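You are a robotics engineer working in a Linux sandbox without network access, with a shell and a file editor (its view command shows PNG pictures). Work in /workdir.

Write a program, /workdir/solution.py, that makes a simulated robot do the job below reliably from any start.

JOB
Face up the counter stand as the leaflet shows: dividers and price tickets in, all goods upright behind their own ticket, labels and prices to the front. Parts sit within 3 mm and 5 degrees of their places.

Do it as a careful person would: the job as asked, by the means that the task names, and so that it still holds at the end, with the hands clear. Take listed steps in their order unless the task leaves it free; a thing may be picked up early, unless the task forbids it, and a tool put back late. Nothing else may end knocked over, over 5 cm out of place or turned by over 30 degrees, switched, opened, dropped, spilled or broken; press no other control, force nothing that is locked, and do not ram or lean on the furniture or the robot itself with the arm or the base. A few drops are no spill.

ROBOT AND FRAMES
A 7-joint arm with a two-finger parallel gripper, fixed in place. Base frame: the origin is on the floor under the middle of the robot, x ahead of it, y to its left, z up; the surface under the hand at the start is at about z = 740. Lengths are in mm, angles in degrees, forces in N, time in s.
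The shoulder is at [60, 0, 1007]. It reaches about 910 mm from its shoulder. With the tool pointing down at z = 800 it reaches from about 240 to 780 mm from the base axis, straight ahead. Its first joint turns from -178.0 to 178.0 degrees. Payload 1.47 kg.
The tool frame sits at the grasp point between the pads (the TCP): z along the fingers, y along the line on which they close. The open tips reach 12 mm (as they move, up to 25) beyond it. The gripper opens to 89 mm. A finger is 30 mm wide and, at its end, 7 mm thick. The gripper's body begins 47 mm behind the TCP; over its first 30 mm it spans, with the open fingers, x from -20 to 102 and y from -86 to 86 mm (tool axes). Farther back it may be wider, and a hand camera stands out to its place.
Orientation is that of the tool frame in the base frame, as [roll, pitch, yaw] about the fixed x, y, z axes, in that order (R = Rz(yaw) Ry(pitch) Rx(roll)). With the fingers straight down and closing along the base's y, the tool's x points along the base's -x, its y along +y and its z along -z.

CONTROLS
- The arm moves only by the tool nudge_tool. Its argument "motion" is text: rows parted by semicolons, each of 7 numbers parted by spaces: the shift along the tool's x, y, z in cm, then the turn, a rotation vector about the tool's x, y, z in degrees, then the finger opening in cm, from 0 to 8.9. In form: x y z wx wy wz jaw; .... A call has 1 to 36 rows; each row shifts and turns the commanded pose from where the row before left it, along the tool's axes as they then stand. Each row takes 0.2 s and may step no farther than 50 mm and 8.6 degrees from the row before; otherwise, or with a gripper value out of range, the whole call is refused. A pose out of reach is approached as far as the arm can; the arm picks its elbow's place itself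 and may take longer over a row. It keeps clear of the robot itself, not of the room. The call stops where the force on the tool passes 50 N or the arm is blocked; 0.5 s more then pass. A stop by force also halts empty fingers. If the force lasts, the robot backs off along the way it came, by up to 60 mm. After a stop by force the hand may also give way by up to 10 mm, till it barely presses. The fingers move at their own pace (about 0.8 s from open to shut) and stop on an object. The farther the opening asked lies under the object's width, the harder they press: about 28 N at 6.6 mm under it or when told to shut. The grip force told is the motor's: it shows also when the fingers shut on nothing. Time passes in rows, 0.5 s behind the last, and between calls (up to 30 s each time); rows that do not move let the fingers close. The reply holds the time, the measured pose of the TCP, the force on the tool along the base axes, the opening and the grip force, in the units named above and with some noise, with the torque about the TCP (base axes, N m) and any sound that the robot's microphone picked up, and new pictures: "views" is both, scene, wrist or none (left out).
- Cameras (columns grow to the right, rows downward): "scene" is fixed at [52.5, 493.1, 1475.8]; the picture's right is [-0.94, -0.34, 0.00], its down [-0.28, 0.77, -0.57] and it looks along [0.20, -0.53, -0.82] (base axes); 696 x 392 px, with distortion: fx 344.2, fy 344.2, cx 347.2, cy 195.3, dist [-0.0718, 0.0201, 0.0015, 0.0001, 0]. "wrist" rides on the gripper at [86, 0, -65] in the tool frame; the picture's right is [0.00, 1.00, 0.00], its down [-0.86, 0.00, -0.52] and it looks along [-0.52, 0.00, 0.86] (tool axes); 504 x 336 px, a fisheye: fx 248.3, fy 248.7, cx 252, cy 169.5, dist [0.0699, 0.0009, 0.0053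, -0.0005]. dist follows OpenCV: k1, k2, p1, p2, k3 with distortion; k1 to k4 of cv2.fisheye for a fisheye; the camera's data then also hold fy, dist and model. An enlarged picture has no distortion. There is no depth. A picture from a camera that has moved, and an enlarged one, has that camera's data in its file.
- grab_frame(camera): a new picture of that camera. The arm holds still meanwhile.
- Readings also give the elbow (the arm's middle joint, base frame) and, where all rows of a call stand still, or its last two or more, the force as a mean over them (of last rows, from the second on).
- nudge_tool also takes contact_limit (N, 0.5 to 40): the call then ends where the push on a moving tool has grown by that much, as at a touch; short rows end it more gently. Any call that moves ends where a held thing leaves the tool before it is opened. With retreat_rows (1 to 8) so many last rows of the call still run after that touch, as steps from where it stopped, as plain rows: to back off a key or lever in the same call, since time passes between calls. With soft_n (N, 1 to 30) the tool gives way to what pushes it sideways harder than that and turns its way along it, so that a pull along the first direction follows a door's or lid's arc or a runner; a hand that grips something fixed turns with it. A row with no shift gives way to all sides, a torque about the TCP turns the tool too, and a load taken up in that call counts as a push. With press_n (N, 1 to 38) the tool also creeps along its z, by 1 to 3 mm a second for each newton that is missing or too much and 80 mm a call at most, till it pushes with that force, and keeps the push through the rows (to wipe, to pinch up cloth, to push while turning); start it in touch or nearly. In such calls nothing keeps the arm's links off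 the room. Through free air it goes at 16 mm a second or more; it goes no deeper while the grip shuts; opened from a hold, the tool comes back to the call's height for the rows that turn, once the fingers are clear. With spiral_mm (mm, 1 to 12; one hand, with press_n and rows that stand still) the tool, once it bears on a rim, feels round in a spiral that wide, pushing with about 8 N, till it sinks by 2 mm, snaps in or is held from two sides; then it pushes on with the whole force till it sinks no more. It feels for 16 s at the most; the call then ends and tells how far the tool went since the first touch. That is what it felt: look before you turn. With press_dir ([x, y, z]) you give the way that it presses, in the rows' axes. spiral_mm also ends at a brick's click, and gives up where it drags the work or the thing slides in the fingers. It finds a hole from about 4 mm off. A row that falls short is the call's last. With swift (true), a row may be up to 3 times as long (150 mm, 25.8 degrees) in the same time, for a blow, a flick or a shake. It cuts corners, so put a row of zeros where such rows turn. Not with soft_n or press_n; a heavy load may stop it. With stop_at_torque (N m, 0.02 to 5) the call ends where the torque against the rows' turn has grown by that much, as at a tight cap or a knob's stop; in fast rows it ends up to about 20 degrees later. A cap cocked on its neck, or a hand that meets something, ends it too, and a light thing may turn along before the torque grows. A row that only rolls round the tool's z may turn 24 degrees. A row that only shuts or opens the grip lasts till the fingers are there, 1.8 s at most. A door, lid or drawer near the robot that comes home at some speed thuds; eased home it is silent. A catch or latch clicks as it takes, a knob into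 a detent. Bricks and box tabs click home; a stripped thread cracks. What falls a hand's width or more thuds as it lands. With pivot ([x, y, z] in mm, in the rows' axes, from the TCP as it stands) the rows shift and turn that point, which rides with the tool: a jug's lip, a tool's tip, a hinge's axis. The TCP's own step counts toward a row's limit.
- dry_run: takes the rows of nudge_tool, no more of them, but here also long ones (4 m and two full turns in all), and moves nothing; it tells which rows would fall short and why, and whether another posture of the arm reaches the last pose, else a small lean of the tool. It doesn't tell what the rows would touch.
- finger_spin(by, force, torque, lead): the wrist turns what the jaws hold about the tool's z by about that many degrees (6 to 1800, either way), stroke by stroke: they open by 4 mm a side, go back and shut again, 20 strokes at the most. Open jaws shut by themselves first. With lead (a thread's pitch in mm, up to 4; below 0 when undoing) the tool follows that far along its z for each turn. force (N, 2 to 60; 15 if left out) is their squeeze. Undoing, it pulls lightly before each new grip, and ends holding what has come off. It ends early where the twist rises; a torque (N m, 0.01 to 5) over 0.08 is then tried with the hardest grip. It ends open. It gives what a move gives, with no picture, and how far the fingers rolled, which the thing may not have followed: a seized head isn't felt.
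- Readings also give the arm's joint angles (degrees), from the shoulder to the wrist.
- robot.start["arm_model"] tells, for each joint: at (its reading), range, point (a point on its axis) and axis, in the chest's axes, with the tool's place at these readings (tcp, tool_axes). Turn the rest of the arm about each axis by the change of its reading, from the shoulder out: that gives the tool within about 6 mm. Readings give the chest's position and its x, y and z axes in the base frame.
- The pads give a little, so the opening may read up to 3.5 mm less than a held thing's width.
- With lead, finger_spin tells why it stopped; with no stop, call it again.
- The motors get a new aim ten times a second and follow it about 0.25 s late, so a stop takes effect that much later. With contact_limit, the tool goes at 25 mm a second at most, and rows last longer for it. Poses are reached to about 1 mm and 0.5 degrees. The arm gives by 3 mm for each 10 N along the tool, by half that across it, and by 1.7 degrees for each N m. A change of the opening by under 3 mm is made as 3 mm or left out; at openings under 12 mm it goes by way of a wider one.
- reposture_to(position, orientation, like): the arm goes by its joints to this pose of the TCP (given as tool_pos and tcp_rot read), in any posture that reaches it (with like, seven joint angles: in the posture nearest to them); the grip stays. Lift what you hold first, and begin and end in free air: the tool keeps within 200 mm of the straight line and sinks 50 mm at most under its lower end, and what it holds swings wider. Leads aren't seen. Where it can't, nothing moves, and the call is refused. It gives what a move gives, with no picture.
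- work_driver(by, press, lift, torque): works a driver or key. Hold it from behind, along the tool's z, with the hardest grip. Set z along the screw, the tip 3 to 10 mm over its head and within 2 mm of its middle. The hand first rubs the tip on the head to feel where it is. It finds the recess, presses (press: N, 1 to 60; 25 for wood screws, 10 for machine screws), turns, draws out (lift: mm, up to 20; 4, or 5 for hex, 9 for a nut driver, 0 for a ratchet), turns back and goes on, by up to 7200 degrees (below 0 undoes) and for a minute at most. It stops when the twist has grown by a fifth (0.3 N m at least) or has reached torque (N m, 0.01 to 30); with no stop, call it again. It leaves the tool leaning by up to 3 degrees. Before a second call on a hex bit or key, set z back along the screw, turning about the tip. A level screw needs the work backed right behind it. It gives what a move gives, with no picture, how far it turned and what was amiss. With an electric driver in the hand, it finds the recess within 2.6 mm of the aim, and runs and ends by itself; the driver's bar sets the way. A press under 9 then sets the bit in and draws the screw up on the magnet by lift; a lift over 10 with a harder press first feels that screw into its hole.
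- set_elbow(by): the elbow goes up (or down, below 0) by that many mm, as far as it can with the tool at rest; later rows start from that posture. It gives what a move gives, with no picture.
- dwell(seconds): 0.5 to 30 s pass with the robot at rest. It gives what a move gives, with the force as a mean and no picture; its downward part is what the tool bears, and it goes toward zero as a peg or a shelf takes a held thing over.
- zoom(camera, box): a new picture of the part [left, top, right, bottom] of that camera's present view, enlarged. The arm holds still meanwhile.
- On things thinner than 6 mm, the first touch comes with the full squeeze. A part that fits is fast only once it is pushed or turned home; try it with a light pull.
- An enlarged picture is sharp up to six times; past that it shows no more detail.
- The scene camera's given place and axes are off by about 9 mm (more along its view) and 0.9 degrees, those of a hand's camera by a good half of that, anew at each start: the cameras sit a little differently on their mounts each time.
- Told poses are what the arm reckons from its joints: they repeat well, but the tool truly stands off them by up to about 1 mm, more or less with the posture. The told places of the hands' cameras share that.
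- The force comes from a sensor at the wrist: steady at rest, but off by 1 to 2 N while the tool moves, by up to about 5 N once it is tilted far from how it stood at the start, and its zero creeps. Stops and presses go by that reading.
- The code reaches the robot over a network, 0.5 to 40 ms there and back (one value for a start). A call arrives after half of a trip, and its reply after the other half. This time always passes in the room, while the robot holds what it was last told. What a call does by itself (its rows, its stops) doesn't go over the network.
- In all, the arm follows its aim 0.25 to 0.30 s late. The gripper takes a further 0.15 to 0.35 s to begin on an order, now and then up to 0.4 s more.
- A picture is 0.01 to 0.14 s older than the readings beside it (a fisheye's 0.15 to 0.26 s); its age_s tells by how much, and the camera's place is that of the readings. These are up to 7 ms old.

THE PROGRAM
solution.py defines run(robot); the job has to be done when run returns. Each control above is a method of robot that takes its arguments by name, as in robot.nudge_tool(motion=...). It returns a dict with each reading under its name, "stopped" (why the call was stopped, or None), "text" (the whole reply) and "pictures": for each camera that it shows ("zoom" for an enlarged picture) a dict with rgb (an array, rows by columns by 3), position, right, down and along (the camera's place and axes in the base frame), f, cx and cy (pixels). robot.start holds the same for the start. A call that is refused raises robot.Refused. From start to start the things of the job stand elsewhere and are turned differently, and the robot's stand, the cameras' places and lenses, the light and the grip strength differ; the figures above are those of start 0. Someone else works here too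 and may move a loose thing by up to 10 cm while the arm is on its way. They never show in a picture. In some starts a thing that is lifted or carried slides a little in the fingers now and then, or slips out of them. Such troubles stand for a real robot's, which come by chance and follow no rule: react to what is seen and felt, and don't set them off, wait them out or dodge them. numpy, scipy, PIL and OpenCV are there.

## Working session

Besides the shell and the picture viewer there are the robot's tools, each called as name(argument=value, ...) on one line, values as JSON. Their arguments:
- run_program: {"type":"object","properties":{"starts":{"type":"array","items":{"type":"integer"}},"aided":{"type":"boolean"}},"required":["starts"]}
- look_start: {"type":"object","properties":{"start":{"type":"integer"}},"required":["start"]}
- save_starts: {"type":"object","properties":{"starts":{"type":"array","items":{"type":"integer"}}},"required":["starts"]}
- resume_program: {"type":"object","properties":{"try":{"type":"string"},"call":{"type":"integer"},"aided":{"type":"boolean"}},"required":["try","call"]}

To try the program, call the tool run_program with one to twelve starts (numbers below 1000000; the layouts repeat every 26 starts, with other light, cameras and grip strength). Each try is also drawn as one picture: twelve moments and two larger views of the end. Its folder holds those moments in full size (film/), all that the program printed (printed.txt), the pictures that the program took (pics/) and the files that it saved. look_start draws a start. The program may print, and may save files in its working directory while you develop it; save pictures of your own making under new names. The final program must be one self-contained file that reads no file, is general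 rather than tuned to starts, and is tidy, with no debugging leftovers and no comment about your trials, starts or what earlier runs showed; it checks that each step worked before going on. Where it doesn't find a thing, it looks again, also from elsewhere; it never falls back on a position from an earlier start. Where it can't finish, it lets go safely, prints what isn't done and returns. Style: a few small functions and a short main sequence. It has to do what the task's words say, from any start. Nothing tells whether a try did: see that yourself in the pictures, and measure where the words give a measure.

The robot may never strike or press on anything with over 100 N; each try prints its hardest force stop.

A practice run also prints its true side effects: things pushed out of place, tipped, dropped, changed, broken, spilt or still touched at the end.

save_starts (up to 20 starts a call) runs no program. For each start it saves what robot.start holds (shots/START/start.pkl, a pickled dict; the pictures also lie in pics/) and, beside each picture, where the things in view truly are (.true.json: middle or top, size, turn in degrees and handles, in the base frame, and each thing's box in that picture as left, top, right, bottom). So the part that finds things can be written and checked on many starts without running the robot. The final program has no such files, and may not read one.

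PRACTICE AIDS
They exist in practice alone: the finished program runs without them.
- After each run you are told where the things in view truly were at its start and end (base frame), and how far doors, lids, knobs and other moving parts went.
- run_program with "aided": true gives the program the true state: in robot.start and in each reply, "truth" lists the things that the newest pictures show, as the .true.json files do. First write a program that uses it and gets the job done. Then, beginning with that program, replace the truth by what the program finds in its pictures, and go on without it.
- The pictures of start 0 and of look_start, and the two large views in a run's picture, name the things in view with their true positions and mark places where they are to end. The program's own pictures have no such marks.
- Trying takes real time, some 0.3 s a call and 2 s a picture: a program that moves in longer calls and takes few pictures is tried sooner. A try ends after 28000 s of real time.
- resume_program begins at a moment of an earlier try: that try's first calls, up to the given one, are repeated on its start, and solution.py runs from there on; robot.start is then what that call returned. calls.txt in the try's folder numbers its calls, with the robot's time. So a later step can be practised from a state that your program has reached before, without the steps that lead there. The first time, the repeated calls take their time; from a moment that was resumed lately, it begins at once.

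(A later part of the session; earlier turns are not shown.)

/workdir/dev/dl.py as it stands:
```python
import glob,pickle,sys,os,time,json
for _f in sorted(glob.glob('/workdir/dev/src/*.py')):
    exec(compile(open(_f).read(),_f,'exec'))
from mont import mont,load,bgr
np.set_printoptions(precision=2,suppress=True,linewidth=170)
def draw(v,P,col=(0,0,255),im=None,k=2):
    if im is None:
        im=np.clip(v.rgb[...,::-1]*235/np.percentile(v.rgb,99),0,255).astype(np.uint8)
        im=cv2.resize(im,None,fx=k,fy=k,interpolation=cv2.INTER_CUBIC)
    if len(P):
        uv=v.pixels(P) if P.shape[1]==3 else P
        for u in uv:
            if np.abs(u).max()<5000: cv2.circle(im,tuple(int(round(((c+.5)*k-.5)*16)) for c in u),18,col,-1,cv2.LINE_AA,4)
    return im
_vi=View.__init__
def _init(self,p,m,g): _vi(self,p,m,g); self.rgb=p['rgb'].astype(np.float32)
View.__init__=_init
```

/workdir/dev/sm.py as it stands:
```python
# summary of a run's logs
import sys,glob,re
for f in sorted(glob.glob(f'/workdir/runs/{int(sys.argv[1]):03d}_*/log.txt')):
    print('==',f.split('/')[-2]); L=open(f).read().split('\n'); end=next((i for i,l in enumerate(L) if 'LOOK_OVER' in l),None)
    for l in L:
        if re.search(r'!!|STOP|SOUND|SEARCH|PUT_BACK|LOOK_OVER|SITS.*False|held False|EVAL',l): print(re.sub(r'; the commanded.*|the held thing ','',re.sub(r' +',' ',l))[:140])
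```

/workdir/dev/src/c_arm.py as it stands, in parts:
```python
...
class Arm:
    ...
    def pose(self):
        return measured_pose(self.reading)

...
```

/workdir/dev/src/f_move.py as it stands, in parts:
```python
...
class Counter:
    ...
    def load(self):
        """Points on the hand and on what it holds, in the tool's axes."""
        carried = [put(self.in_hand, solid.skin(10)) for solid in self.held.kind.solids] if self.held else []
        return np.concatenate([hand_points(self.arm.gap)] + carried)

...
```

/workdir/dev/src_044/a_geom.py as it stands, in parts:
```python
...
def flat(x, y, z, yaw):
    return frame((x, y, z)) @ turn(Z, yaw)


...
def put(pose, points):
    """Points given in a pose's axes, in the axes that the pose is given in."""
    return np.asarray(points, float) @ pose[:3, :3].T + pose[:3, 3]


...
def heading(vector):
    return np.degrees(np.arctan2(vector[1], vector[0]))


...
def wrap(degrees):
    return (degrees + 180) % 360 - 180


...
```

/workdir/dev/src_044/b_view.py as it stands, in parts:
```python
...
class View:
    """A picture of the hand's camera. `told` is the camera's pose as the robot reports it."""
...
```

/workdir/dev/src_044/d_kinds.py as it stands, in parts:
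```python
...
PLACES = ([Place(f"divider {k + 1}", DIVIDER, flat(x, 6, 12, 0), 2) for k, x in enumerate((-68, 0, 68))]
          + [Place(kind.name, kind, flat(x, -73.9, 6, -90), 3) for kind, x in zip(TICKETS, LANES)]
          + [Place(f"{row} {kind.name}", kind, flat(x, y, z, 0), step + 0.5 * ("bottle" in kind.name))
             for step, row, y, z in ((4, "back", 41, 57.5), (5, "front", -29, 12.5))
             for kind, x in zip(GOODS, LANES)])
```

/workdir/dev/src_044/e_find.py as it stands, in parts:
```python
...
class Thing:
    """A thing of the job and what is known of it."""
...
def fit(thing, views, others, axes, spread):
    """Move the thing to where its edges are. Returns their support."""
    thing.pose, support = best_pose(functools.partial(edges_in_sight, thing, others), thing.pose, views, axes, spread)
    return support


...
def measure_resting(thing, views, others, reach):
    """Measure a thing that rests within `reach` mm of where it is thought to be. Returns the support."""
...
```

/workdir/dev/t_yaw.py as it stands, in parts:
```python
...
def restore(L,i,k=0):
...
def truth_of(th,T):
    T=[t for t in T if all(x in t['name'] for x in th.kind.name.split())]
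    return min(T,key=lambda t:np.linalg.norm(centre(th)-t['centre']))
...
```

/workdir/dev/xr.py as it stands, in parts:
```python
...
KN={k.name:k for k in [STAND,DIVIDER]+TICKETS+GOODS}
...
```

run_program(starts=[202,216,211,213,218,221,223,233], aided=true)

```text
start 202: the program ran to its end; ended at 1221 s after 759 calls; force stops 0; side effects: none; picture: runs/048_start202/film.png
truly, at the start (base frame, mm): counter stand middle [523.0, 41.0, 802.0], turned -103.0 degrees; lane divider middle [297.0, 129.0, 787.0], turned 1.0 degrees; lane divider middle [333.0, 129.0, 787.0], turned 1.0 degrees; lane divider middle [369.0, 130.0, 787.0], turned 1.0 degrees; soy sauce price ticket middle [365.0, -62.0, 764.0], turned -89.0 degrees; small soy sauce bottle middle [370.0, 350.0, 767.0], turned 0.0 degrees; small soy sauce bottle middle [470.0, -275.0, 819.0], turned 80.0 degrees; vinegar price ticket middle [304.0, 11.0, 764.0], turned -89.0 degrees; small vinegar bottle middle [470.0, 355.0, 819.0], turned -165.0 degrees; small vinegar bottle middle [370.0, -270.0, 767.0], turned -180.0 degrees; sugar price ticket middle [305.0, -63.0, 764.0], turned -89.0 degrees; small sugar jar middle [470.0, 271.0, 795.0], turned -30.0 degrees; small sugar jar middle [470.0, -191.0, 795.0], turned 130.0 degrees; salt price ticket middle [364.0, 12.0, 764.0], turned -89.0 degrees; small salt jar middle [470.0, 439.0, 795.0], turned 40.0 degrees; small salt jar middle [470.0, -359.0, 795.0], turned -145.0 degrees
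truly, at the end (base frame, mm): counter stand middle [523.0, 41.0, 802.0], turned -103.0 degrees; lane divider middle [513.0, -27.0, 794.0], turned -103.0 degrees; lane divider middle [529.0, 39.0, 794.0], turned -104.0 degrees; lane divider middle [544.0, 105.0, 794.0], turned -103.0 degrees; soy sauce price ticket middle [475.0, 156.0, 765.0], turned -104.0 degrees; small soy sauce bottle middle [520.0, 146.0, 827.0], turned -104.0 degrees; small soy sauce bottle middle [588.0, 129.0, 872.0], turned -104.0 degrees; vinegar price ticket middle [460.0, 91.0, 765.0], turned -104.0 degrees; small vinegar bottle middle [572.0, 63.0, 872.0], turned -104.0 degrees; small vinegar bottle middle [503.0, 80.0, 827.0], turned -102.0 degrees; sugar price ticket middle [443.0, 24.0, 765.0], turned -104.0 degrees; small sugar jar middle [488.0, 14.0, 803.0], turned -105.0 degrees; small sugar jar middle [555.0, -1.0, 848.0], turned -103.0 degrees; salt price ticket middle [429.0, -42.0, 765.0], turned -104.0 degrees; small salt jar middle [472.0, -51.0, 803.0], turned -103.0 degrees; small salt jar middle [540.0, -68.0, 848.0], turned -102.0 degrees
sugar ticket: the sugar ticket is not where it was
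The stand is faced up.
EVAL worst 2.3 mm 1.6 deg; back soy sauce bottle 2.3/1

start 216: the program ran to its end; ended at 1360 s after 825 calls; force stops 0; side effects: none; picture: runs/048_start216/film.png
truly, at the start (base frame, mm): counter stand middle [516.0, 193.0, 802.0], turned -85.0 degrees; lane divider middle [299.0, 267.0, 787.0], turned -2.0 degrees; lane divider middle [335.0, 265.0, 787.0], turned -2.0 degrees; lane divider middle [371.0, 264.0, 787.0], turned -2.0 degrees; soy sauce price ticket middle [359.0, 73.0, 764.0], turned -92.0 degrees; small soy sauce bottle middle [370.0, 500.0, 767.0], turned 0.0 degrees; small soy sauce bottle middle [473.0, -143.0, 819.0], turned 68.0 degrees; vinegar price ticket middle [301.0, 148.0, 764.0], turned -92.0 degrees; small vinegar bottle middle [470.0, 505.0, 819.0], turned -165.0 degrees; small vinegar bottle middle [370.0, -120.0, 767.0], turned -180.0 degrees; sugar price ticket middle [299.0, 74.0, 764.0], turned -92.0 degrees; small sugar jar middle [470.0, 421.0, 795.0], turned -30.0 degrees; small sugar jar middle [470.0, -41.0, 795.0], turned 130.0 degrees; salt price ticket middle [361.0, 147.0, 764.0], turned -92.0 degrees; small salt jar middle [470.0, 589.0, 795.0], turned 40.0 degrees; small salt jar middle [461.0, -282.0, 791.0], turned -147.0 degrees
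truly, at the end (base frame, mm): counter stand middle [516.0, 193.0, 802.0], turned -85.0 degrees; lane divider middle [529.0, 126.0, 794.0], turned -85.0 degrees; lane divider middle [522.0, 193.0, 794.0], turned -84.0 degrees; lane divider middle [516.0, 262.0, 794.0], turned -85.0 degrees; soy sauce price ticket middle [434.0, 288.0, 765.0], turned -85.0 degrees; small soy sauce bottle middle [479.0, 291.0, 827.0], turned -86.0 degrees; small soy sauce bottle middle [548.0, 298.0, 872.0], turned -86.0 degrees; vinegar price ticket middle [440.0, 220.0, 765.0], turned -85.0 degrees; small vinegar bottle middle [555.0, 231.0, 872.0], turned -86.0 degrees; small vinegar bottle middle [484.0, 224.0, 827.0], turned -83.0 degrees; sugar price ticket middle [446.0, 152.0, 765.0], turned -84.0 degrees; small sugar jar middle [492.0, 157.0, 803.0], turned -84.0 degrees; small sugar jar middle [562.0, 163.0, 848.0], turned -86.0 degrees; salt price ticket middle [453.0, 84.0, 765.0], turned -84.0 degrees; small salt jar middle [497.0, 89.0, 803.0], turned -86.0 degrees; small salt jar middle [568.0, 95.0, 848.0], turned -84.0 degrees
vinegar ticket: the vinegar ticket met something on its way in
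sugar ticket: the sugar ticket met something on its way in
front salt jar: the salt jar slipped out
Not done: divider 1
EVAL worst 2.0 mm 1.6 deg;

start 211: the program ran to its end; ended at 1218 s after 758 calls; force stops 0; side effects: none; picture: runs/048_start211/film.png
truly, at the start (base frame, mm): counter stand middle [317.0, 503.0, 802.0], turned -40.0 degrees; lane divider middle [94.0, 413.0, 787.0], turned 42.0 degrees; lane divider middle [121.0, 437.0, 787.0], turned 42.0 degrees; lane divider middle [148.0, 461.0, 787.0], turned 42.0 degrees; soy sauce price ticket middle [272.0, 314.0, 764.0], turned -48.0 degrees; small soy sauce bottle middle [-21.0, 615.0, 767.0], turned 45.0 degrees; small soy sauce bottle middle [491.0, 244.0, 819.0], turned 125.0 degrees; vinegar price ticket middle [178.0, 329.0, 764.0], turned -48.0 degrees; small vinegar bottle middle [46.0, 689.0, 819.0], turned -120.0 degrees; small vinegar bottle middle [417.0, 177.0, 767.0], turned -135.0 degrees; sugar price ticket middle [227.0, 274.0, 764.0], turned -48.0 degrees; small sugar jar middle [105.0, 630.0, 795.0], turned 15.0 degrees; small sugar jar middle [432.0, 303.0, 795.0], turned 175.0 degrees; salt price ticket middle [222.0, 369.0, 764.0], turned -48.0 degrees; small salt jar middle [-13.0, 749.0, 795.0], turned 85.0 degrees; small salt jar middle [551.0, 185.0, 795.0], turned -100.0 degrees
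truly, at the end (base frame, mm): counter stand middle [317.0, 503.0, 802.0], turned -40.0 degrees; lane divider middle [373.0, 464.0, 794.0], turned -40.0 degrees; lane divider middle [321.0, 507.0, 794.0], turned -40.0 degrees; lane divider middle [269.0, 551.0, 794.0], turned -40.0 degrees; soy sauce price ticket middle [192.0, 512.0, 765.0], turned -41.0 degrees; small soy sauce bottle middle [221.0, 547.0, 827.0], turned -41.0 degrees; small soy sauce bottle middle [266.0, 600.0, 872.0], turned -40.0 degrees; vinegar price ticket middle [245.0, 469.0, 765.0], turned -40.0 degrees; small vinegar bottle middle [317.0, 557.0, 872.0], turned -41.0 degrees; small vinegar bottle middle [273.0, 502.0, 827.0], turned -40.0 degrees; sugar price ticket middle [296.0, 425.0, 765.0], turned -41.0 degrees; small sugar jar middle [324.0, 460.0, 803.0], turned -42.0 degrees; small sugar jar middle [369.0, 512.0, 848.0], turned -42.0 degrees; salt price ticket middle [348.0, 381.0, 765.0], turned -41.0 degrees; small salt jar middle [376.0, 416.0, 803.0], turned -41.0 degrees; small salt jar middle [422.0, 469.0, 848.0], turned -39.0 degrees
The stand is faced up.
EVAL worst 1.7 mm 2.0 deg;

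start 213: the program ran to its end; ended at 1323 s after 827 calls; force stops 0; side effects: none; picture: runs/048_start213/film.png
truly, at the start (base frame, mm): counter stand middle [312.0, 484.0, 802.0], turned -40.0 degrees; lane divider middle [97.0, 404.0, 787.0], turned 47.0 degrees; lane divider middle [122.0, 431.0, 787.0], turned 47.0 degrees; lane divider middle [146.0, 457.0, 787.0], turned 47.0 degrees; soy sauce price ticket middle [283.0, 323.0, 764.0], turned -43.0 degrees; small soy sauce bottle middle [-21.0, 615.0, 767.0], turned 45.0 degrees; small soy sauce bottle middle [491.0, 244.0, 819.0], turned 125.0 degrees; vinegar price ticket middle [188.0, 329.0, 764.0], turned -43.0 degrees; small vinegar bottle middle [46.0, 689.0, 819.0], turned -120.0 degrees; small vinegar bottle middle [417.0, 177.0, 767.0], turned -135.0 degrees; sugar price ticket middle [243.0, 279.0, 764.0], turned -43.0 degrees; small sugar jar middle [105.0, 630.0, 795.0], turned 15.0 degrees; small sugar jar middle [432.0, 303.0, 795.0], turned 175.0 degrees; salt price ticket middle [229.0, 373.0, 764.0], turned -43.0 degrees; small salt jar middle [551.0, 185.0, 795.0], turned -100.0 degrees; blue goods tray middle [456.0, 209.0, 746.0], turned -45.0 degrees
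truly, at the end (base frame, mm): counter stand middle [312.0, 484.0, 802.0], turned -40.0 degrees; lane divider middle [368.0, 445.0, 794.0], turned -40.0 degrees; lane divider middle [316.0, 489.0, 794.0], turned -40.0 degrees; lane divider middle [264.0, 532.0, 794.0], turned -40.0 degrees; soy sauce price ticket middle [187.0, 493.0, 765.0], turned -40.0 degrees; small soy sauce bottle middle [217.0, 528.0, 827.0], turned -41.0 degrees; small soy sauce bottle middle [261.0, 582.0, 872.0], turned -39.0 degrees; vinegar price ticket middle [239.0, 450.0, 765.0], turned -40.0 degrees; small vinegar bottle middle [313.0, 539.0, 872.0], turned -40.0 degrees; small vinegar bottle middle [269.0, 485.0, 827.0], turned -40.0 degrees; sugar price ticket middle [291.0, 406.0, 765.0], turned -39.0 degrees; small sugar jar middle [320.0, 441.0, 803.0], turned -44.0 degrees; small sugar jar middle [365.0, 493.0, 848.0], turned -39.0 degrees; salt price ticket middle [344.0, 362.0, 765.0], turned -40.0 degrees; small salt jar middle [371.0, 397.0, 803.0], turned -41.0 degrees; small salt jar middle [416.0, 451.0, 848.0], turned -39.0 degrees
vinegar ticket: the vinegar ticket slid too far in the fingers
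vinegar ticket: a move was stopped: stopped in row 4: the held thing left the tool; the commanded pose is now the measured one
vinegar ticket: the vinegar ticket slipped out
The stand is faced up.
EVAL worst 2.1 mm 3.9 deg; front sugar jar 1.3/4

start 218: the program ran to its end; ended at 1255 s after 766 calls; force stops 0; side effects: none; picture: runs/048_start218/film.png
truly, at the start (base frame, mm): counter stand middle [397.0, 456.0, 802.0], turned -50.0 degrees; lane divider middle [197.0, 360.0, 787.0], turned 45.0 degrees; lane divider middle [223.0, 385.0, 787.0], turned 45.0 degrees; lane divider middle [248.0, 411.0, 787.0], turned 45.0 degrees; soy sauce price ticket middle [380.0, 271.0, 764.0], turned -45.0 degrees; small soy sauce bottle middle [85.0, 580.0, 767.0], turned 45.0 degrees; small soy sauce bottle middle [598.0, 209.0, 819.0], turned 125.0 degrees; vinegar price ticket middle [285.0, 281.0, 764.0], turned -45.0 degrees; small vinegar bottle middle [152.0, 654.0, 819.0], turned -120.0 degrees; small vinegar bottle middle [523.0, 141.0, 767.0], turned -135.0 degrees; sugar price ticket middle [337.0, 228.0, 764.0], turned -45.0 degrees; small sugar jar middle [211.0, 595.0, 795.0], turned 15.0 degrees; small sugar jar middle [538.0, 268.0, 795.0], turned 175.0 degrees; salt price ticket middle [327.0, 323.0, 764.0], turned -45.0 degrees; small salt jar middle [93.0, 713.0, 795.0], turned 85.0 degrees; small salt jar middle [657.0, 149.0, 795.0], turned -100.0 degrees
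truly, at the end (base frame, mm): counter stand middle [397.0, 456.0, 802.0], turned -50.0 degrees; lane divider middle [445.0, 408.0, 794.0], turned -50.0 degrees; lane divider middle [401.0, 460.0, 794.0], turned -50.0 degrees; lane divider middle [358.0, 512.0, 794.0], turned -50.0 degrees; soy sauce price ticket middle [275.0, 487.0, 765.0], turned -50.0 degrees; small soy sauce bottle middle [309.0, 517.0, 827.0], turned -51.0 degrees; small soy sauce bottle middle [363.0, 562.0, 872.0], turned -52.0 degrees; vinegar price ticket middle [319.0, 436.0, 765.0], turned -50.0 degrees; small vinegar bottle middle [407.0, 509.0, 872.0], turned -49.0 degrees; small vinegar bottle middle [353.0, 464.0, 827.0], turned -49.0 degrees; sugar price ticket middle [362.0, 382.0, 765.0], turned -49.0 degrees; small sugar jar middle [395.0, 412.0, 803.0], turned -49.0 degrees; small sugar jar middle [450.0, 456.0, 848.0], turned -50.0 degrees; salt price ticket middle [405.0, 331.0, 765.0], turned -50.0 degrees; small salt jar middle [440.0, 360.0, 803.0], turned -50.0 degrees; small salt jar middle [493.0, 405.0, 848.0], turned -49.0 degrees
The stand is faced up.
EVAL worst 1.6 mm 1.7 deg;

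start 221: the program ran to its end; ended at 1182 s after 725 calls; force stops 0; side effects: none; picture: runs/048_start221/film.png
truly, at the start (base frame, mm): counter stand middle [333.0, 480.0, 802.0], turned -44.0 degrees; lane divider middle [122.0, 362.0, 787.0], turned 47.0 degrees; lane divider middle [146.0, 389.0, 787.0], turned 47.0 degrees; lane divider middle [171.0, 415.0, 787.0], turned 47.0 degrees; soy sauce price ticket middle [307.0, 279.0, 764.0], turned -43.0 degrees; small soy sauce bottle middle [14.0, 580.0, 767.0], turned 45.0 degrees; small soy sauce bottle middle [527.0, 209.0, 819.0], turned 125.0 degrees; vinegar price ticket middle [212.0, 286.0, 764.0], turned -43.0 degrees; small vinegar bottle middle [81.0, 654.0, 819.0], turned -120.0 degrees; small vinegar bottle middle [453.0, 141.0, 767.0], turned -135.0 degrees; sugar price ticket middle [266.0, 236.0, 764.0], turned -43.0 degrees; small sugar jar middle [141.0, 595.0, 795.0], turned 15.0 degrees; small sugar jar middle [467.0, 268.0, 795.0], turned 175.0 degrees; salt price ticket middle [253.0, 330.0, 764.0], turned -43.0 degrees; small salt jar middle [22.0, 713.0, 795.0], turned 85.0 degrees; small salt jar middle [607.0, 146.0, 795.0], turned -81.0 degrees
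truly, at the end (base frame, mm): counter stand middle [333.0, 480.0, 802.0], turned -44.0 degrees; lane divider middle [385.0, 437.0, 794.0], turned -44.0 degrees; lane divider middle [337.0, 484.0, 794.0], turned -44.0 degrees; lane divider middle [288.0, 532.0, 794.0], turned -44.0 degrees; soy sauce price ticket middle [208.0, 498.0, 765.0], turned -44.0 degrees; small soy sauce bottle middle [241.0, 531.0, 827.0], turned -45.0 degrees; small soy sauce bottle middle [289.0, 580.0, 872.0], turned -46.0 degrees; vinegar price ticket middle [257.0, 452.0, 765.0], turned -44.0 degrees; small vinegar bottle middle [336.0, 533.0, 872.0], turned -43.0 degrees; small vinegar bottle middle [289.0, 484.0, 827.0], turned -46.0 degrees; sugar price ticket middle [306.0, 404.0, 765.0], turned -44.0 degrees; small sugar jar middle [336.0, 436.0, 803.0], turned -46.0 degrees; small sugar jar middle [385.0, 486.0, 848.0], turned -43.0 degrees; salt price ticket middle [354.0, 357.0, 765.0], turned -44.0 degrees; small salt jar middle [386.0, 388.0, 803.0], turned -46.0 degrees; small salt jar middle [435.0, 438.0, 848.0], turned -44.0 degrees
The stand is faced up.
EVAL worst 1.4 mm 1.6 deg;

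start 223: the program ran to its end; ended at 1169 s after 724 calls; force stops 0; side effects: none; picture: runs/048_start223/film.png
truly, at the start (base frame, mm): counter stand middle [291.0, 481.0, 802.0], turned -45.0 degrees; lane divider middle [87.0, 398.0, 787.0], turned 41.0 degrees; lane divider middle [114.0, 422.0, 787.0], turned 41.0 degrees; lane divider middle [141.0, 446.0, 787.0], turned 41.0 degrees; soy sauce price ticket middle [263.0, 297.0, 764.0], turned -49.0 degrees; small soy sauce bottle middle [-21.0, 615.0, 767.0], turned 45.0 degrees; small soy sauce bottle middle [491.0, 244.0, 819.0], turned 125.0 degrees; vinegar price ticket middle [169.0, 313.0, 764.0], turned -49.0 degrees; small vinegar bottle middle [46.0, 689.0, 819.0], turned -120.0 degrees; small vinegar bottle middle [417.0, 177.0, 767.0], turned -135.0 degrees; sugar price ticket middle [218.0, 258.0, 764.0], turned -49.0 degrees; small sugar jar middle [105.0, 630.0, 795.0], turned 15.0 degrees; small sugar jar middle [432.0, 303.0, 795.0], turned 175.0 degrees; salt price ticket middle [214.0, 353.0, 764.0], turned -49.0 degrees; small salt jar middle [-13.0, 749.0, 795.0], turned 85.0 degrees; small salt jar middle [550.0, 158.0, 795.0], turned -101.0 degrees
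truly, at the end (base frame, mm): counter stand middle [291.0, 481.0, 802.0], turned -45.0 degrees; lane divider middle [343.0, 438.0, 794.0], turned -45.0 degrees; lane divider middle [295.0, 485.0, 794.0], turned -45.0 degrees; lane divider middle [246.0, 533.0, 794.0], turned -44.0 degrees; soy sauce price ticket middle [166.0, 501.0, 765.0], turned -45.0 degrees; small soy sauce bottle middle [199.0, 533.0, 827.0], turned -44.0 degrees; small soy sauce bottle middle [248.0, 582.0, 872.0], turned -45.0 degrees; vinegar price ticket middle [215.0, 453.0, 765.0], turned -44.0 degrees; small vinegar bottle middle [296.0, 535.0, 872.0], turned -45.0 degrees; small vinegar bottle middle [247.0, 483.0, 827.0], turned -41.0 degrees; sugar price ticket middle [264.0, 405.0, 765.0], turned -44.0 degrees; small sugar jar middle [294.0, 437.0, 803.0], turned -46.0 degrees; small sugar jar middle [344.0, 485.0, 848.0], turned -44.0 degrees; salt price ticket middle [311.0, 357.0, 765.0], turned -45.0 degrees; small salt jar middle [343.0, 389.0, 803.0], turned -46.0 degrees; small salt jar middle [393.0, 439.0, 848.0], turned -44.0 degrees
The stand is faced up.
EVAL worst 1.5 mm 3.8 deg; front vinegar bottle 1.5/4

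start 233: the program ran to its end; ended at 1203 s after 738 calls; force stops 0; side effects: none; picture: runs/048_start233/film.png
truly, at the start (base frame, mm): counter stand middle [414.0, 458.0, 802.0], turned -32.0 degrees; lane divider middle [197.0, 360.0, 787.0], turned 45.0 degrees; lane divider middle [223.0, 385.0, 787.0], turned 45.0 degrees; lane divider middle [248.0, 411.0, 787.0], turned 45.0 degrees; soy sauce price ticket middle [380.0, 271.0, 764.0], turned -45.0 degrees; small soy sauce bottle middle [85.0, 580.0, 767.0], turned 45.0 degrees; small soy sauce bottle middle [598.0, 209.0, 819.0], turned 125.0 degrees; vinegar price ticket middle [285.0, 281.0, 764.0], turned -45.0 degrees; small vinegar bottle middle [152.0, 654.0, 819.0], turned -120.0 degrees; small vinegar bottle middle [523.0, 141.0, 767.0], turned -135.0 degrees; sugar price ticket middle [337.0, 228.0, 764.0], turned -45.0 degrees; small sugar jar middle [211.0, 595.0, 795.0], turned 15.0 degrees; small sugar jar middle [538.0, 268.0, 795.0], turned 175.0 degrees; salt price ticket middle [327.0, 323.0, 764.0], turned -45.0 degrees; small salt jar middle [93.0, 713.0, 795.0], turned 85.0 degrees; small salt jar middle [657.0, 149.0, 795.0], turned -100.0 degrees
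truly, at the end (base frame, mm): counter stand middle [414.0, 458.0, 802.0], turned -32.0 degrees; lane divider middle [359.0, 499.0, 794.0], turned -32.0 degrees; lane divider middle [417.0, 463.0, 794.0], turned -32.0 degrees; lane divider middle [475.0, 428.0, 794.0], turned -32.0 degrees; soy sauce price ticket middle [290.0, 450.0, 765.0], turned -32.0 degrees; small soy sauce bottle middle [313.0, 488.0, 827.0], turned -33.0 degrees; small soy sauce bottle middle [349.0, 548.0, 872.0], turned -32.0 degrees; vinegar price ticket middle [347.0, 414.0, 765.0], turned -32.0 degrees; small vinegar bottle middle [406.0, 511.0, 872.0], turned -32.0 degrees; small vinegar bottle middle [370.0, 451.0, 827.0], turned -30.0 degrees; sugar price ticket middle [404.0, 378.0, 765.0], turned -32.0 degrees; small sugar jar middle [428.0, 416.0, 803.0], turned -32.0 degrees; small sugar jar middle [466.0, 477.0, 848.0], turned -31.0 degrees; salt price ticket middle [462.0, 342.0, 765.0], turned -32.0 degrees; small salt jar middle [485.0, 379.0, 803.0], turned -31.0 degrees; small salt jar middle [522.0, 440.0, 848.0], turned -31.0 degrees
front sugar jar: the sugar jar slipped out
The stand is faced up.
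EVAL worst 2.6 mm 1.8 deg; back sugar jar 2.6/1
```

```bash
cd /workdir/dev; python sm.py 48 | cut -c1-110; f(){ sed -E 's/ +/ /g' | cut -c1-150; }; grep -A14 -m1 LOOK_OVER ../runs/048_start216/log.txt | f; grep -B12 "SITS back sugar" ../runs/048_start233/log.txt | f;
```

```text
== 048_start202
 448 #285 p59 !! inspect the sugar ticket is not where it was 1.00 0.84
 474 #301 p63 SEARCHED sugar ticket [(array([305., -63., 764.]), np.True_)]
 1221 #759 p159 LOOK_OVER []
 1221 #759 p159 EVAL worst 2.3 mm 1.6 deg; back soy sauce bottle 2.3/1
== 048_start211
 1218 #758 p153 LOOK_OVER []
 1218 #758 p153 EVAL worst 1.7 mm 2.0 deg; 
== 048_start213
 366 #232 p52 PUT_BACK None
 366 #232 p52 !! take the vinegar ticket slid too far in the fingers 
 391 #251 p56 STOP nudge_tool stopped in row 4: left the tool
 391 #251 p56 !! leave a move was stopped: stopped in row 4: left the tool
 777 #498 p107 SITS back soy sauce bottle False [-1.4 -2.4 0.1 0. 0. -0.7]
 1322 #827 p170 LOOK_OVER []
 1322 #827 p170 EVAL worst 2.1 mm 3.9 deg; front sugar jar 1.3/4
== 048_start216
 387 #235 p52 !! leave the vinegar ticket met something on its way in 
 461 #284 p63 !! leave the sugar ticket met something on its way in 
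 908 #555 p120 STOP nudge_tool stopped in row 3: left the tool
 910 #556 p120 !! take the salt jar slipped out 0.88
 1248 #755 p157 SITS front vinegar bottle False [ 1.6 -2.2 0.1 0. 0. 1.1]
 1310 #793 p166 SITS divider 1 False [ 0.2 0.1 6. -0.3 -0.5 -0.1]
 1310 #793 p166 LOOK_OVER ['divider 1']
 1335 #809 p170 SITS divider 1 False [ 0.3 0.9 5.4 0.4 -0.5 -0.3]
 1335 #809 p170 LOOK_OVER ['divider 1']
 1360 #825 p174 SITS divider 1 False [ 0.4 1.1 5.1 0.7 -0.6 -0.5]
 1360 #825 p174 LOOK_OVER ['divider 1']
 1360 #825 p174 EVAL worst 2.0 mm 1.6 deg; 
== 048_start218
 1174 #719 p147 SITS front vinegar bottle False [-0.3 -2.2 0.1 0. -0. 0.9]
 1255 #766 p156 LOOK_OVER []
 1255 #766 p156 EVAL worst 1.6 mm 1.7 deg; 
== 048_start221
 1182 #725 p151 LOOK_OVER []
 1182 #725 p151 EVAL worst 1.4 mm 1.6 deg; 
== 048_start223
 1168 #724 p150 LOOK_OVER []
 1168 #724 p150 EVAL worst 1.5 mm 3.8 deg; front vinegar bottle 1.5/4
== 048_start233
 859 #535 p115 STOP nudge_tool stopped in row 4: left the tool
 860 #536 p115 !! take the sugar jar slipped out 0.85
 1202 #738 p154 LOOK_OVER []
 1202 #738 p154 EVAL worst 2.6 mm 1.8 deg; back sugar jar 2.6/1
 1310 #793 p166 LOOK_OVER ['divider 1']
 1322 #799 p167 stand 0.70 err [0.2 1.9 0.9] yaw 0.3 tilt 0.0/0
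 1322 #800 p168 measure divider True 1.00 err [0.8 1.7 1.8] yaw 0.1 tilt 0.6/0
 1322 #800 p168 SITS divider 1 True [ 0.3 0.4 0.6 0.4 -0.4 -0.2]
 1333 #807 p169 stand 0.84 err [-0.2 2.2 0.9] yaw 0.4 tilt 0.0/0
 1335 #809 p170 stand 0.83 err [-0.2 2.2 0.9] yaw 0.4 tilt 0.0/0
 1335 #809 p170 SITS back salt jar True [-0.2 0.5 -0. -0. -0. 1.2]
 1335 #809 p170 SITS front salt jar True [-0.4 0.1 -0. 0. -0. -0.3]
 1335 #809 p170 SITS front sugar jar True [-0.4 0.5 0. 0. 0. 1.6]
 1335 #809 p170 SITS back sugar jar True [-0.2 1.2 -0.1 0. -0. -0.9]
 1335 #809 p170 SITS front vinegar bottle True [-0.1 -1.2 0.1 0. 0. 1.1]
 1335 #809 p170 SITS back vinegar bottle True [-0.2 0.2 0.2 0. 0. -0.7]
 1335 #809 p170 SITS back soy sauce bottle True [-0.2 0.1 -0.1 0. -0. -2.3]
 1335 #809 p170 SITS front soy sauce bottle True [ 0.3 -0.2 -0. 0. 0. -1.7]
 1335 #809 p170 SITS divider 3 True [-0.1 0.1 -0.1 0.9 0.1 -0.2]
 582 #366 p81 lower 0.0 off [0.1 0.2 0.4] [ 0.1 -0. 0.2] F [-0.1 0.8 -0.2] 
 585 #368 p82 held 0.90 gap 50.0 slid [ 0.2 0.3 -0.1 0.2 0. -0.2] err [-0.4 -1.2 0. ] yaw 0.0 tilt 0.1/0
 588 #371 p83 held 0.86 gap 50.0 slid [ 0.3 0.5 -0.1 0.2 -0. -0.1] err [-0. -1. -0.2] yaw -0.1 tilt 0.1/0
 602 #378 p84 held 0.87 gap 50.0 slid [-0.3 -0.1 -0.8 0.1 -0.2 0.1] err [0.2 0.5 0.7] yaw 0.0 tilt 0.3/0
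 602 #378 p84 stand 0.85 err [-0.5 1.3 0.6] yaw 0.1 tilt 0.0/0
 608 #380 p84 lower 0.0 off [-0. -0.2 0.3] [-0.1 0.2 0.1] F [ 0. 0.9 -2. ] 
 608 #381 p85 held 0.89 gap 50.0 slid [-0.3 0.1 -0.5 0.2 -0.1 0.1] err [-0. -0.1 0.8] yaw 0.0 tilt 0.4/1
 608 #381 p85 stand 0.77 err [-0.3 1.1 0.6] yaw 0.2 tilt 0.0/0
 612 #383 p85 lower 0.0 off [ 0.2 -0.6 -2.3] [ 0.1 -0.2 -0.4] F [-0.4 0. 2.2] 
 621 #390 p86 stand 0.78 err [-0.2 1.2 0.6] yaw 0.1 tilt 0.0/0
 621 #391 p87 measure sugar jar True 0.92 err [-0.2 -0.5 0.5] yaw -0.9 tilt 0.0/0
 621 #391 p87 measure sugar jar True 0.86 faced err [-0.2 -0.6 0.4] yaw -0.2 tilt 0.0/0
 621 #391 p87 SITS back sugar jar True [ 0.1 0.8 -0.1 0. 0. 0.6]
--
 1170 #717 p150 held 0.75 gap 29.6 slid [ 2.1 -0.4 -0.4 0.2 -0.2 1.4] err [-0.5 1.1 -0.1] yaw -1.5 tilt 0.0/0
 1170 #717 p150 stand 0.68 err [-0.7 1.5 0.6] yaw 0.5 tilt 0.0/0
 1174 #719 p150 lower 0.0 off [ 0.8 0.1 -2.5] [ 0.2 -0.1 -0. ] F [0.2 0.8 1.6] 
 1187 #728 p151 stand 0.84 err [0. 1.2 0.6] yaw 0.1 tilt 0.0/0
 1187 #729 p152 measure vinegar bottle True 0.64 err [-0.6 -0. 0.4] yaw -1.9 tilt 0.0/0
 1187 #729 p152 measure vinegar bottle True 0.86 faced err [-0.6 0.3 0.5] yaw -0.4 tilt 0.0/0
 1187 #729 p152 SITS front vinegar bottle True [-0.3 -1.1 0.1 0. -0. 1.4]
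 1192 #732 p153 stand 0.85 err [0.1 1.1 0.6] yaw 0.1 tilt 0.0/0
 1202 #738 p154 stand 0.82 err [0. 1.3 0.6] yaw 0.1 tilt 0.0/0
 1202 #738 p154 SITS back salt jar True [-0.4 -0.7 -0. 0. -0. 1.6]
 1202 #738 p154 SITS front salt jar True [-0.1 -1.5 -0.1 0. -0. 1.3]
 1202 #738 p154 SITS front sugar jar True [-0.2 0. -0. 0. 0. 0.4]
 1202 #738 p154 SITS back sugar jar True [ 0. 1. -0.1 0. -0. 1.1]
```

```bash
cd /workdir/dev; export OMP_NUM_THREADS=1; cat > t_bias.py <<'E'
from dl import *
rows={}
for f in sorted(sum([glob.glob(f'/workdir/runs/{int(r):03d}_*/log.pkl') for r in sys.argv[1:]],[])):
    L=pickle.load(open(f,'rb'))
    if len(L)<50: continue
    T=L[-1]['truth']; S=next(t for t in T if 'stand' in t['name']); best=None
    for dy in np.arange(-.5,.51,.05):
        P=flat(*S['centre'][:2],740,S['yaw']+dy); R=[]
        for pl in PLACES:
            C=np.concatenate([s.hull.points for s in pl.kind.solids]); g=put(P@pl.pose,(C.min(0)+C.max(0))/2)
            t=min([t for t in T if all(x in t['name'] for x in pl.kind.name.split())],key=lambda t:np.linalg.norm(g-t['centre']))
            R.append([*((t['centre']-g)@P[:3,:3]),wrap(t['yaw']-S['yaw']-dy)])
        R=np.array(R); c=(np.minimum(np.abs(R[:7,:2]),3)**2).sum()
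        if best is None or c<best[0]: best=c,R
    R=best[1]; rows[f.split('/')[-2]]=R
    print(f.split('/')[-2],'plates',R[:7,:2].mean(0),'back',R[7:11,:2].mean(0),'front',R[11:,:2].mean(0),'yaw',R[7:,3].round())
A=np.array(list(rows.values())); A[:,:,:2]-=(A[:,:7,:2].mean(1)-A[:,:7,:2].mean((0,1)))[:,None]*0.0
for k,pl in enumerate(PLACES): print(f'{pl.name:24s}',A[:,k].mean(0),A[:,k].std(0))
E
python t_bias.py 43 45 48
```

```text
043_start1 plates [0.08 0.14] back [0.58 0.55] front [0.33 0.45] yaw [ 2. -0.  0.  2. -2.  2.  0. -0.]
043_start12 plates [0.14 0.11] back [0.21 0.37] front [0.35 0.83] yaw [ 1.  0.  1.  0. -2.  1.  1. -1.]
043_start4 plates [ 0.09 -0.06] back [0.46 0.01] front [ 0.14 -0.5 ] yaw [-0. -0.  1.  1. -1.  2. -1. -0.]
043_start7 plates [-0.29  0.23] back [-0.37  0.63] front [-0.21  0.57] yaw [2. 1. 1. 2. 0. 1. 1. 2.]
045_start2 plates [0.58 0.34] back [0.14 0.51] front [-0.03 -0.88] yaw [ 2. -0. -2. -0.  1.  2. -0.  1.]
045_start23 plates [0.23 0.32] back [0.29 0.92] front [-0.52  0.56] yaw [ 2.  1.  1.  1. -1.  2. -1. -1.]
045_start9 plates [-0.07 -0.31] back [-0.33  0.1 ] front [ 0.39 -0.15] yaw [ 0.  2. -1.  1.  1.  0.  3.  0.]
048_start202 plates [0.43 0.46] back [0.78 1.01] front [0.06 1.04] yaw [-1. -1.  0.  1. -1.  1. -2.  0.]
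048_start211 plates [0.25 0.39] back [0.12 0.16] front [-0.24  0.45] yaw [-0. -1. -2.  1. -1. -0. -2. -1.]
048_start213 plates [0.12 0.5 ] back [-0.13  0.9 ] front [-0.01  1.31] yaw [ 1. -0.  1.  1. -1. -0. -4. -1.]
048_start216 plates [0.04 0.62] back [0.24 1.42] front [0.1  0.87] yaw [-1. -1. -1.  1. -1.  2.  1. -1.]
048_start218 plates [-0.18  0.08] back [-0.81  0.29] front [-0.88  0.16] yaw [-2.  1.  0.  1. -1.  1.  1.  0.]
048_start221 plates [-0.45  0.06] back [-0.25 -0.34] front [-0.15  0.54] yaw [-2.  1.  1.  0. -1. -2. -2. -2.]
048_start223 plates [-0.34  0.06] back [0.14 0.37] front [0.08 0.18] yaw [-0. -0.  1.  1.  1.  4. -1. -1.]
048_start233 plates [0.02 0.65] back [-0.52  1.06] front [0.19 0.27] yaw [-0. -0.  1.  1. -1.  2. -0.  1.]
divider 1                [-0.   -0.22 -0.5   0.1 ] [0.43 0.47 0.   0.43]
divider 2                [ 0.09 -0.09 -0.5  -0.1 ] [0.58 0.36 0.   0.36]
divider 3                [ 0.04 -0.18 -0.5   0.03] [0.48 0.56 0.   0.36]
soy sauce ticket         [ 0.09  0.54  0.   -0.17] [0.69 0.6  0.   0.6 ]
vinegar ticket           [-0.06  0.78  0.   -0.03] [0.45 0.38 0.   0.44]
sugar ticket             [ 0.18  0.44  0.   -0.03] [0.33 0.42 0.   0.73]
salt ticket              [-0.04  0.4   0.   -0.23] [0.49 0.44 0.   0.58]
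back soy sauce bottle    [ 0.12  0.89 -0.1   0.17] [0.79 0.84 0.   1.22]
back vinegar bottle      [-0.02  0.64 -0.1   0.1 ] [0.65 0.8  0.   0.95]
back sugar jar           [ 0.1   0.1  -0.15  0.1 ] [0.56 1.01 0.   1.13]
back salt jar            [-0.04  0.49 -0.15  0.83] [0.71 0.51 0.   0.52]
front soy sauce bottle   [ 0.1   0.92 -0.1  -0.7 ] [0.52 0.88 0.   0.9 ]
front vinegar bottle     [ 0.29  0.22 -0.1   1.1 ] [0.73 0.77 0.   1.19]
front sugar jar          [-0.24  0.25 -0.15 -0.43] [0.69 0.95 0.   1.71]
front salt jar           [-0.25  0.12 -0.15 -0.37] [0.6  0.41 0.   1.  ]
```

```bash
cd /workdir/runs; f(){ sed -E 's/ +/ /g' | cut -c1-130; }; grep -B19 -m1 "SITS front sugar" 048_start213/log.txt | grep -v -E "lower|stand"| f;  grep "SITS front sugar" 048_start213/log.txt | tail -1|f; grep -B19 -m1 "SITS front vinegar" 048_start223/log.txt | grep -v -E "lower|stand"|f; grep "SITS front vinegar" 048_start223/log.txt | tail -1|f;
```

```text
 897 #573 p122 measure vinegar bottle True 0.84 faced err [ 0. -0.6 0.4] yaw 0.6 tilt 0.0/0
 897 #573 p122 SITS back vinegar bottle True [-0.6 0.9 0.1 0. -0. 0.3]
 905 #579 p123 measure sugar jar True 0.65 err [ 0.2 0.7 -0.5] yaw -15.0 tilt 0.0/0
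 913 #585 p124 measure sugar jar True 0.91 0.76 err [ 0.3 0.8 -0.2] yaw -15.0 tilt 0.0/0
 913 #585 p124 measure sugar jar True 0.97 0.80 faced err [ 0.3 0.8 -0.3] yaw 0.7 tilt 0.0/0
 913 #585 p124 PLAN front sugar jar direct lean 11 side 90 tipz 72
 927 #592 p125 measure sugar jar True 0.75 0.84 faced err [ 0.2 0.7 -0.2] yaw 0.7 tilt 0.0/0
 935 #596 p126 held 0.75 gap 50.9 slid [-0.6 -0.5 0.6 -0.1 0.3 0.3] err [-0.2 0.7 -0.3] yaw 0.2 tilt 0.1/0
 938 #599 p127 held 0.85 gap 50.9 slid [-0.6 -0.5 0.9 -0.1 0.2 0.6] err [-1. 0.7 -0.8] yaw 0.0 tilt 0.1/0
 949 #604 p128 held 0.79 gap 50.9 slid [-0.8 -0.8 -0. -0.3 0.1 -0.3] err [-0.6 0.7 0.1] yaw 1.2 tilt 0.4/0
 956 #607 p129 held 0.88 gap 50.4 slid [-1. -1. 1.3 -0.5 0.1 -0.2] err [-0.6 0.4 0.2] yaw 4.5 tilt 0.1/1
 974 #619 p131 measure sugar jar True 0.85 err [-1.2 -0.8 0.4] yaw 4.3 tilt 0.0/0
 974 #619 p131 measure sugar jar True 0.84 faced err [-1.2 -0.7 0.4] yaw 1.5 tilt 0.0/0
 974 #619 p131 SITS front sugar jar True [-1.2 -0. -0. 0. 0. -2.8]
 1322 #827 p170 SITS front sugar jar True [-1. 0.1 -0. 0. 0. -3.8]
 1069 #664 p140 held 0.80 gap 45.6 slid [ 0.4 -0. 0.9 -0.3 0. 0.1] err [-0.1 -0.5 -0.9] yaw 0.1 tilt 0.2/0
 1086 #675 p141 measure vinegar bottle True 0.92 err [-1.5 0.2 0.4] yaw -0.0 tilt 0.0/0
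 1086 #675 p141 measure vinegar bottle True 0.83 faced err [-0.4 -0.3 0.4] yaw 0.5 tilt 0.0/0
 1086 #675 p141 PLAN front vinegar bottle direct lean 0 side 60 tipz 120
 1098 #682 p142 measure vinegar bottle True 0.86 0.85 faced err [ 0.3 -0.5 -0.6] yaw 0.0 tilt 0.0/0
 1105 #686 p143 held 0.83 gap 29.5 slid [ 0.3 0. 0.3 -0.7 -0. 0.5] err [ 0.6 -0.4 -0.4] yaw -0.4 tilt 0.1/0
 1109 #689 p144 held 0.90 gap 29.5 slid [ 0.5 -0.2 0.3 -0.6 -0.2 0.7] err [-0.2 0. -0.7] yaw -0.6 tilt 0.2/0
 1118 #694 p145 held 0.80 gap 29.5 slid [ 0.6 -0.5 -0.2 -0.8 -0.4 0.6] err [-0.3 -0.5 0.5] yaw -0.6 tilt 0.3/0
 1126 #697 p146 held 0.72 gap 29.5 slid [ 0.5 -0.6 -0.2 -0.3 -0.5 3.3] err [-0.7 -0.4 0.6] yaw -3.3 tilt 0.6/1
 1144 #710 p148 measure vinegar bottle True 0.74 err [-0.7 -2.5 -0.1] yaw -3.6 tilt 0.0/0
 1144 #710 p148 measure vinegar bottle True 0.78 faced err [-0.3 -1. 0. ] yaw -1.1 tilt 0.0/0
 1144 #710 p148 SITS front vinegar bottle True [ 0.9 -1.4 0. 0. -0. 2.5]
 1168 #724 p150 SITS front vinegar bottle True [ 0.9 -1. -0. 0. -0. 3.7]
```

```bash
cd /workdir/dev; cat t_mv.py t_yaw.py | head -90
```

```text
# python t_mv.py "[(run,start,p),...]": replays `measure` and draws found / missed edges
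from t_yaw import *
ims=[]; lab=[]; cache={}
for run,start,i in eval(sys.argv[1]):
    if (run,start) not in cache: cache.clear(); cache[run,start]=load(run,start)
    L=cache[run,start]
    k=[s['name'] for s in L[i]['calls']].index('measure'); c,name,(th,view,reach),kw=restore(L,i,k)
    others=c.bodies(th); sup=measure_resting(th,[view],others,reach); t=truth_of(th,L[i]['truth'])
    print(start,i,th.kind.name,round(sup,2),(centre(th)-t['centre'])@turn(Z,t['yaw'])[:3,:3],np.degrees(np.arccos(th.pose[2,2])).round(1),t['tilt'])
    E=edges_in_sight(th,others,view,th.pose); off,s,sh=probe(view,E,th.pose,np.array([th.pose]),0.8); miss,w=peaks(off,s); ok=(w>.25)&(abs(miss)<off[:,-1]*.5)
    im=draw(view,put(th.pose,E[ok,:3]),(255,0,255),k=3); draw(view,put(th.pose,E[~ok,:3]),(0,0,255),im,k=3)
    uv=view.pixels(th.corners(0)).clip(0,view.size)*3; m=((uv.min(0)+uv.max(0))/2); h=np.ptp(uv,axis=0).max()/2
    im=cv2.warpAffine(im,np.array([[1,0,h-m[0]],[0,1,h-m[1]]])*(300/h),(600,600),flags=cv2.INTER_CUBIC); ims.append(im); lab.append(f'{start}/{i} {sup:.2f}')
mont(ims,min(len(ims),3),'a.png',1,lab)
from t_held import *
def restore(L,i,k=0):
    s=L[i]['calls'][k]; M=L[0]['mount']
    class C(Counter):
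        def __init__(s): pass
    c=C(); c.things=[]; c.in_hand=s['in_hand']; c.spots=[]
    class A: pass
    c.arm=A(); c.arm.pose=s['tool']
    V=lambda n:View(L[n],M,round(L[n]['gap']))
    for name,pose,faced,held,pl,vs_ in s['things']:
        t=Thing(KN[name],pose.copy()); t.faced,t.held,t.place=faced,held,PLACES[pl] if pl is not None else None; t.vn=vs_; c.things.append(t)
    c.stand=c.things[0]
    args=[c.things[a[1]] if isinstance(a,tuple) and a[0]=='thing' else V(a[1]) if isinstance(a,tuple) and a[0]=='view' else a for a in s['args']]
    return c,s['name'],args,s['kw']
def truth_of(th,T):
    T=[t for t in T if all(x in t['name'] for x in th.kind.name.split())]
    return min(T,key=lambda t:np.linalg.norm(centre(th)-t['centre']))
def unwrap(th,v):
    a,z=np.meshgrid(np.arange(-180,180,0.5)-90,np.arange(100,10,-0.25)); P=(th.kind.radius*toward(a)+z[...,None]*Z)
    W=put(th.pose,P); ok=(unit(v.eye-W)*(toward(a)@th.pose[:3,:3].T)).sum(-1)>0.1
    im=sample(v.rgb,v.pixels(W))*ok[...,None]
    return np.clip(im[...,::-1]*235/np.percentile(v.rgb,99),0,255).astype(np.uint8)
if __name__=='__main__':
    L=load(24,30); ims=[]; lab=[]
    for i in range(len(L)):
        if 'calls' in L[i] and L[i]['calls'][0]['name']=='measure':
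            c,name,args,kw=restore(L,i); th=args[0]
            if isinstance(th.kind,Good) and th.place and len(ims)<9:
                t=truth_of(th,L[i]['truth']); f=[x for x in L[i]['fits'] if x[0]==th.kind.name][-1][1]
                th.pose=flat(*f[:3,3],t['yaw']); ims.append(unwrap(th,args[1])); lab.append(i)
    mont(ims,3,'/workdir/dev/a.png',0.85,lab)
```

```bash
cd /workdir/dev; export OMP_NUM_THREADS=1 OPENBLAS_NUM_THREADS=1; cat > mk_yawset.py <<'E'
from t_yaw import *
out=[]
for f in sorted(sum([glob.glob(f'/workdir/runs/{r:03d}_*/log.pkl') for r in (43,45,48)],[])):
    run,start=f.split('/')[-2].split('_start'); L=load(int(run),start)
    if len(L)<50: continue
    for i in range(len(L)):
        for k,s in enumerate(L[i].get('calls',[])):
            if s['name']=='measure' and s['args'][2]==2:
                c,name,(th,view,reach),kw=restore(L,i,k)
                if isinstance(th.kind,Good) and th.place:
                    out.append(dict(id=(run,start,i),pic={x:L[i][x] for x in L[i] if x not in('calls','fits')},mount=L[0]['mount'],things=[(t.kind.name,t.pose) for t in c.things if t is not th],kind=th.kind.name,pose=th.pose,truth=truth_of(th,L[i]['truth']),place=PLACES.index(th.place)))
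pickle.dump(out,open('yawset.pkl','wb')); print(len(out))
E
python mk_yawset.py; cat > t_yawset.py <<'E'
from t_yaw import *
D=pickle.load(open('yawset.pkl','rb'))
def trial(fn,label):
    R=[]
    for d in D:
        v=View(d['pic'],d['mount'],round(d['pic']['gap'])); others=[(p,KN[n].solids) for n,p in d['things']]; r=[]
        for off in (-5,5):
            th=Thing(KN[d['kind']],flat(*d['pose'][:3,3],d['truth']['yaw']+off)); th.faced=True; th.place=PLACES[d['place']]
            fn(th,v,others); r.append(wrap(heading(th.pose[:3,0])-d['truth']['yaw']))
        R.append(r)
    R=np.array(R); keep=(R[:,1]-R[:,0])/10; m=R.mean(1)
    print(label,'kept share',np.percentile(keep,[50,80,95,100]),'bias sd',m.std().round(2),'max',np.abs(m).max().round(1),'worst',np.percentile(np.abs(R).max(1),[50,90,97,100]),flush=True); return R
if __name__=='__main__':
    ax=lambda th:flat(*th.middle,heading(th.pose[:3,0]))
    trial(lambda th,v,o:measure_resting(th,[v],o,2),'now')
    trial(lambda th,v,o:fit(th,[v],o,ax(th),np.array((2,2,.3,.01,.01,8))),'8')
    trial(lambda th,v,o:[fit(th,[v],o,ax(th),np.array((2,2,.3,.01,.01,4))) for _ in 'ab'],'4x2')
    trial(lambda th,v,o:[fit(th,[v],o,ax(th),np.array((2,2,.3,.01,.01,8))) for _ in 'ab'],'8x2')
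E
time python t_yawset.py
```

```text
129
now kept share [0.3 0.3 0.4 0.6] bias sd 0.6 max 1.8 worst [1.7 2.5 3.5 5. ]
8 kept share [0.1 0.1 0.1 0.6] bias sd 0.67 max 2.6 worst [0.7 1.6 2.4 5.5]
4x2 kept share [0.1 0.1 0.2 0.5] bias sd 0.67 max 2.4 worst [0.7 1.5 2.4 5. ]
8x2 kept share [0.  0.  0.  0.5] bias sd 0.67 max 2.7 worst [0.5 1.2 1.6 5.2]
real	2m33.050s
user	2m24.934s
sys	0m6.909s
```

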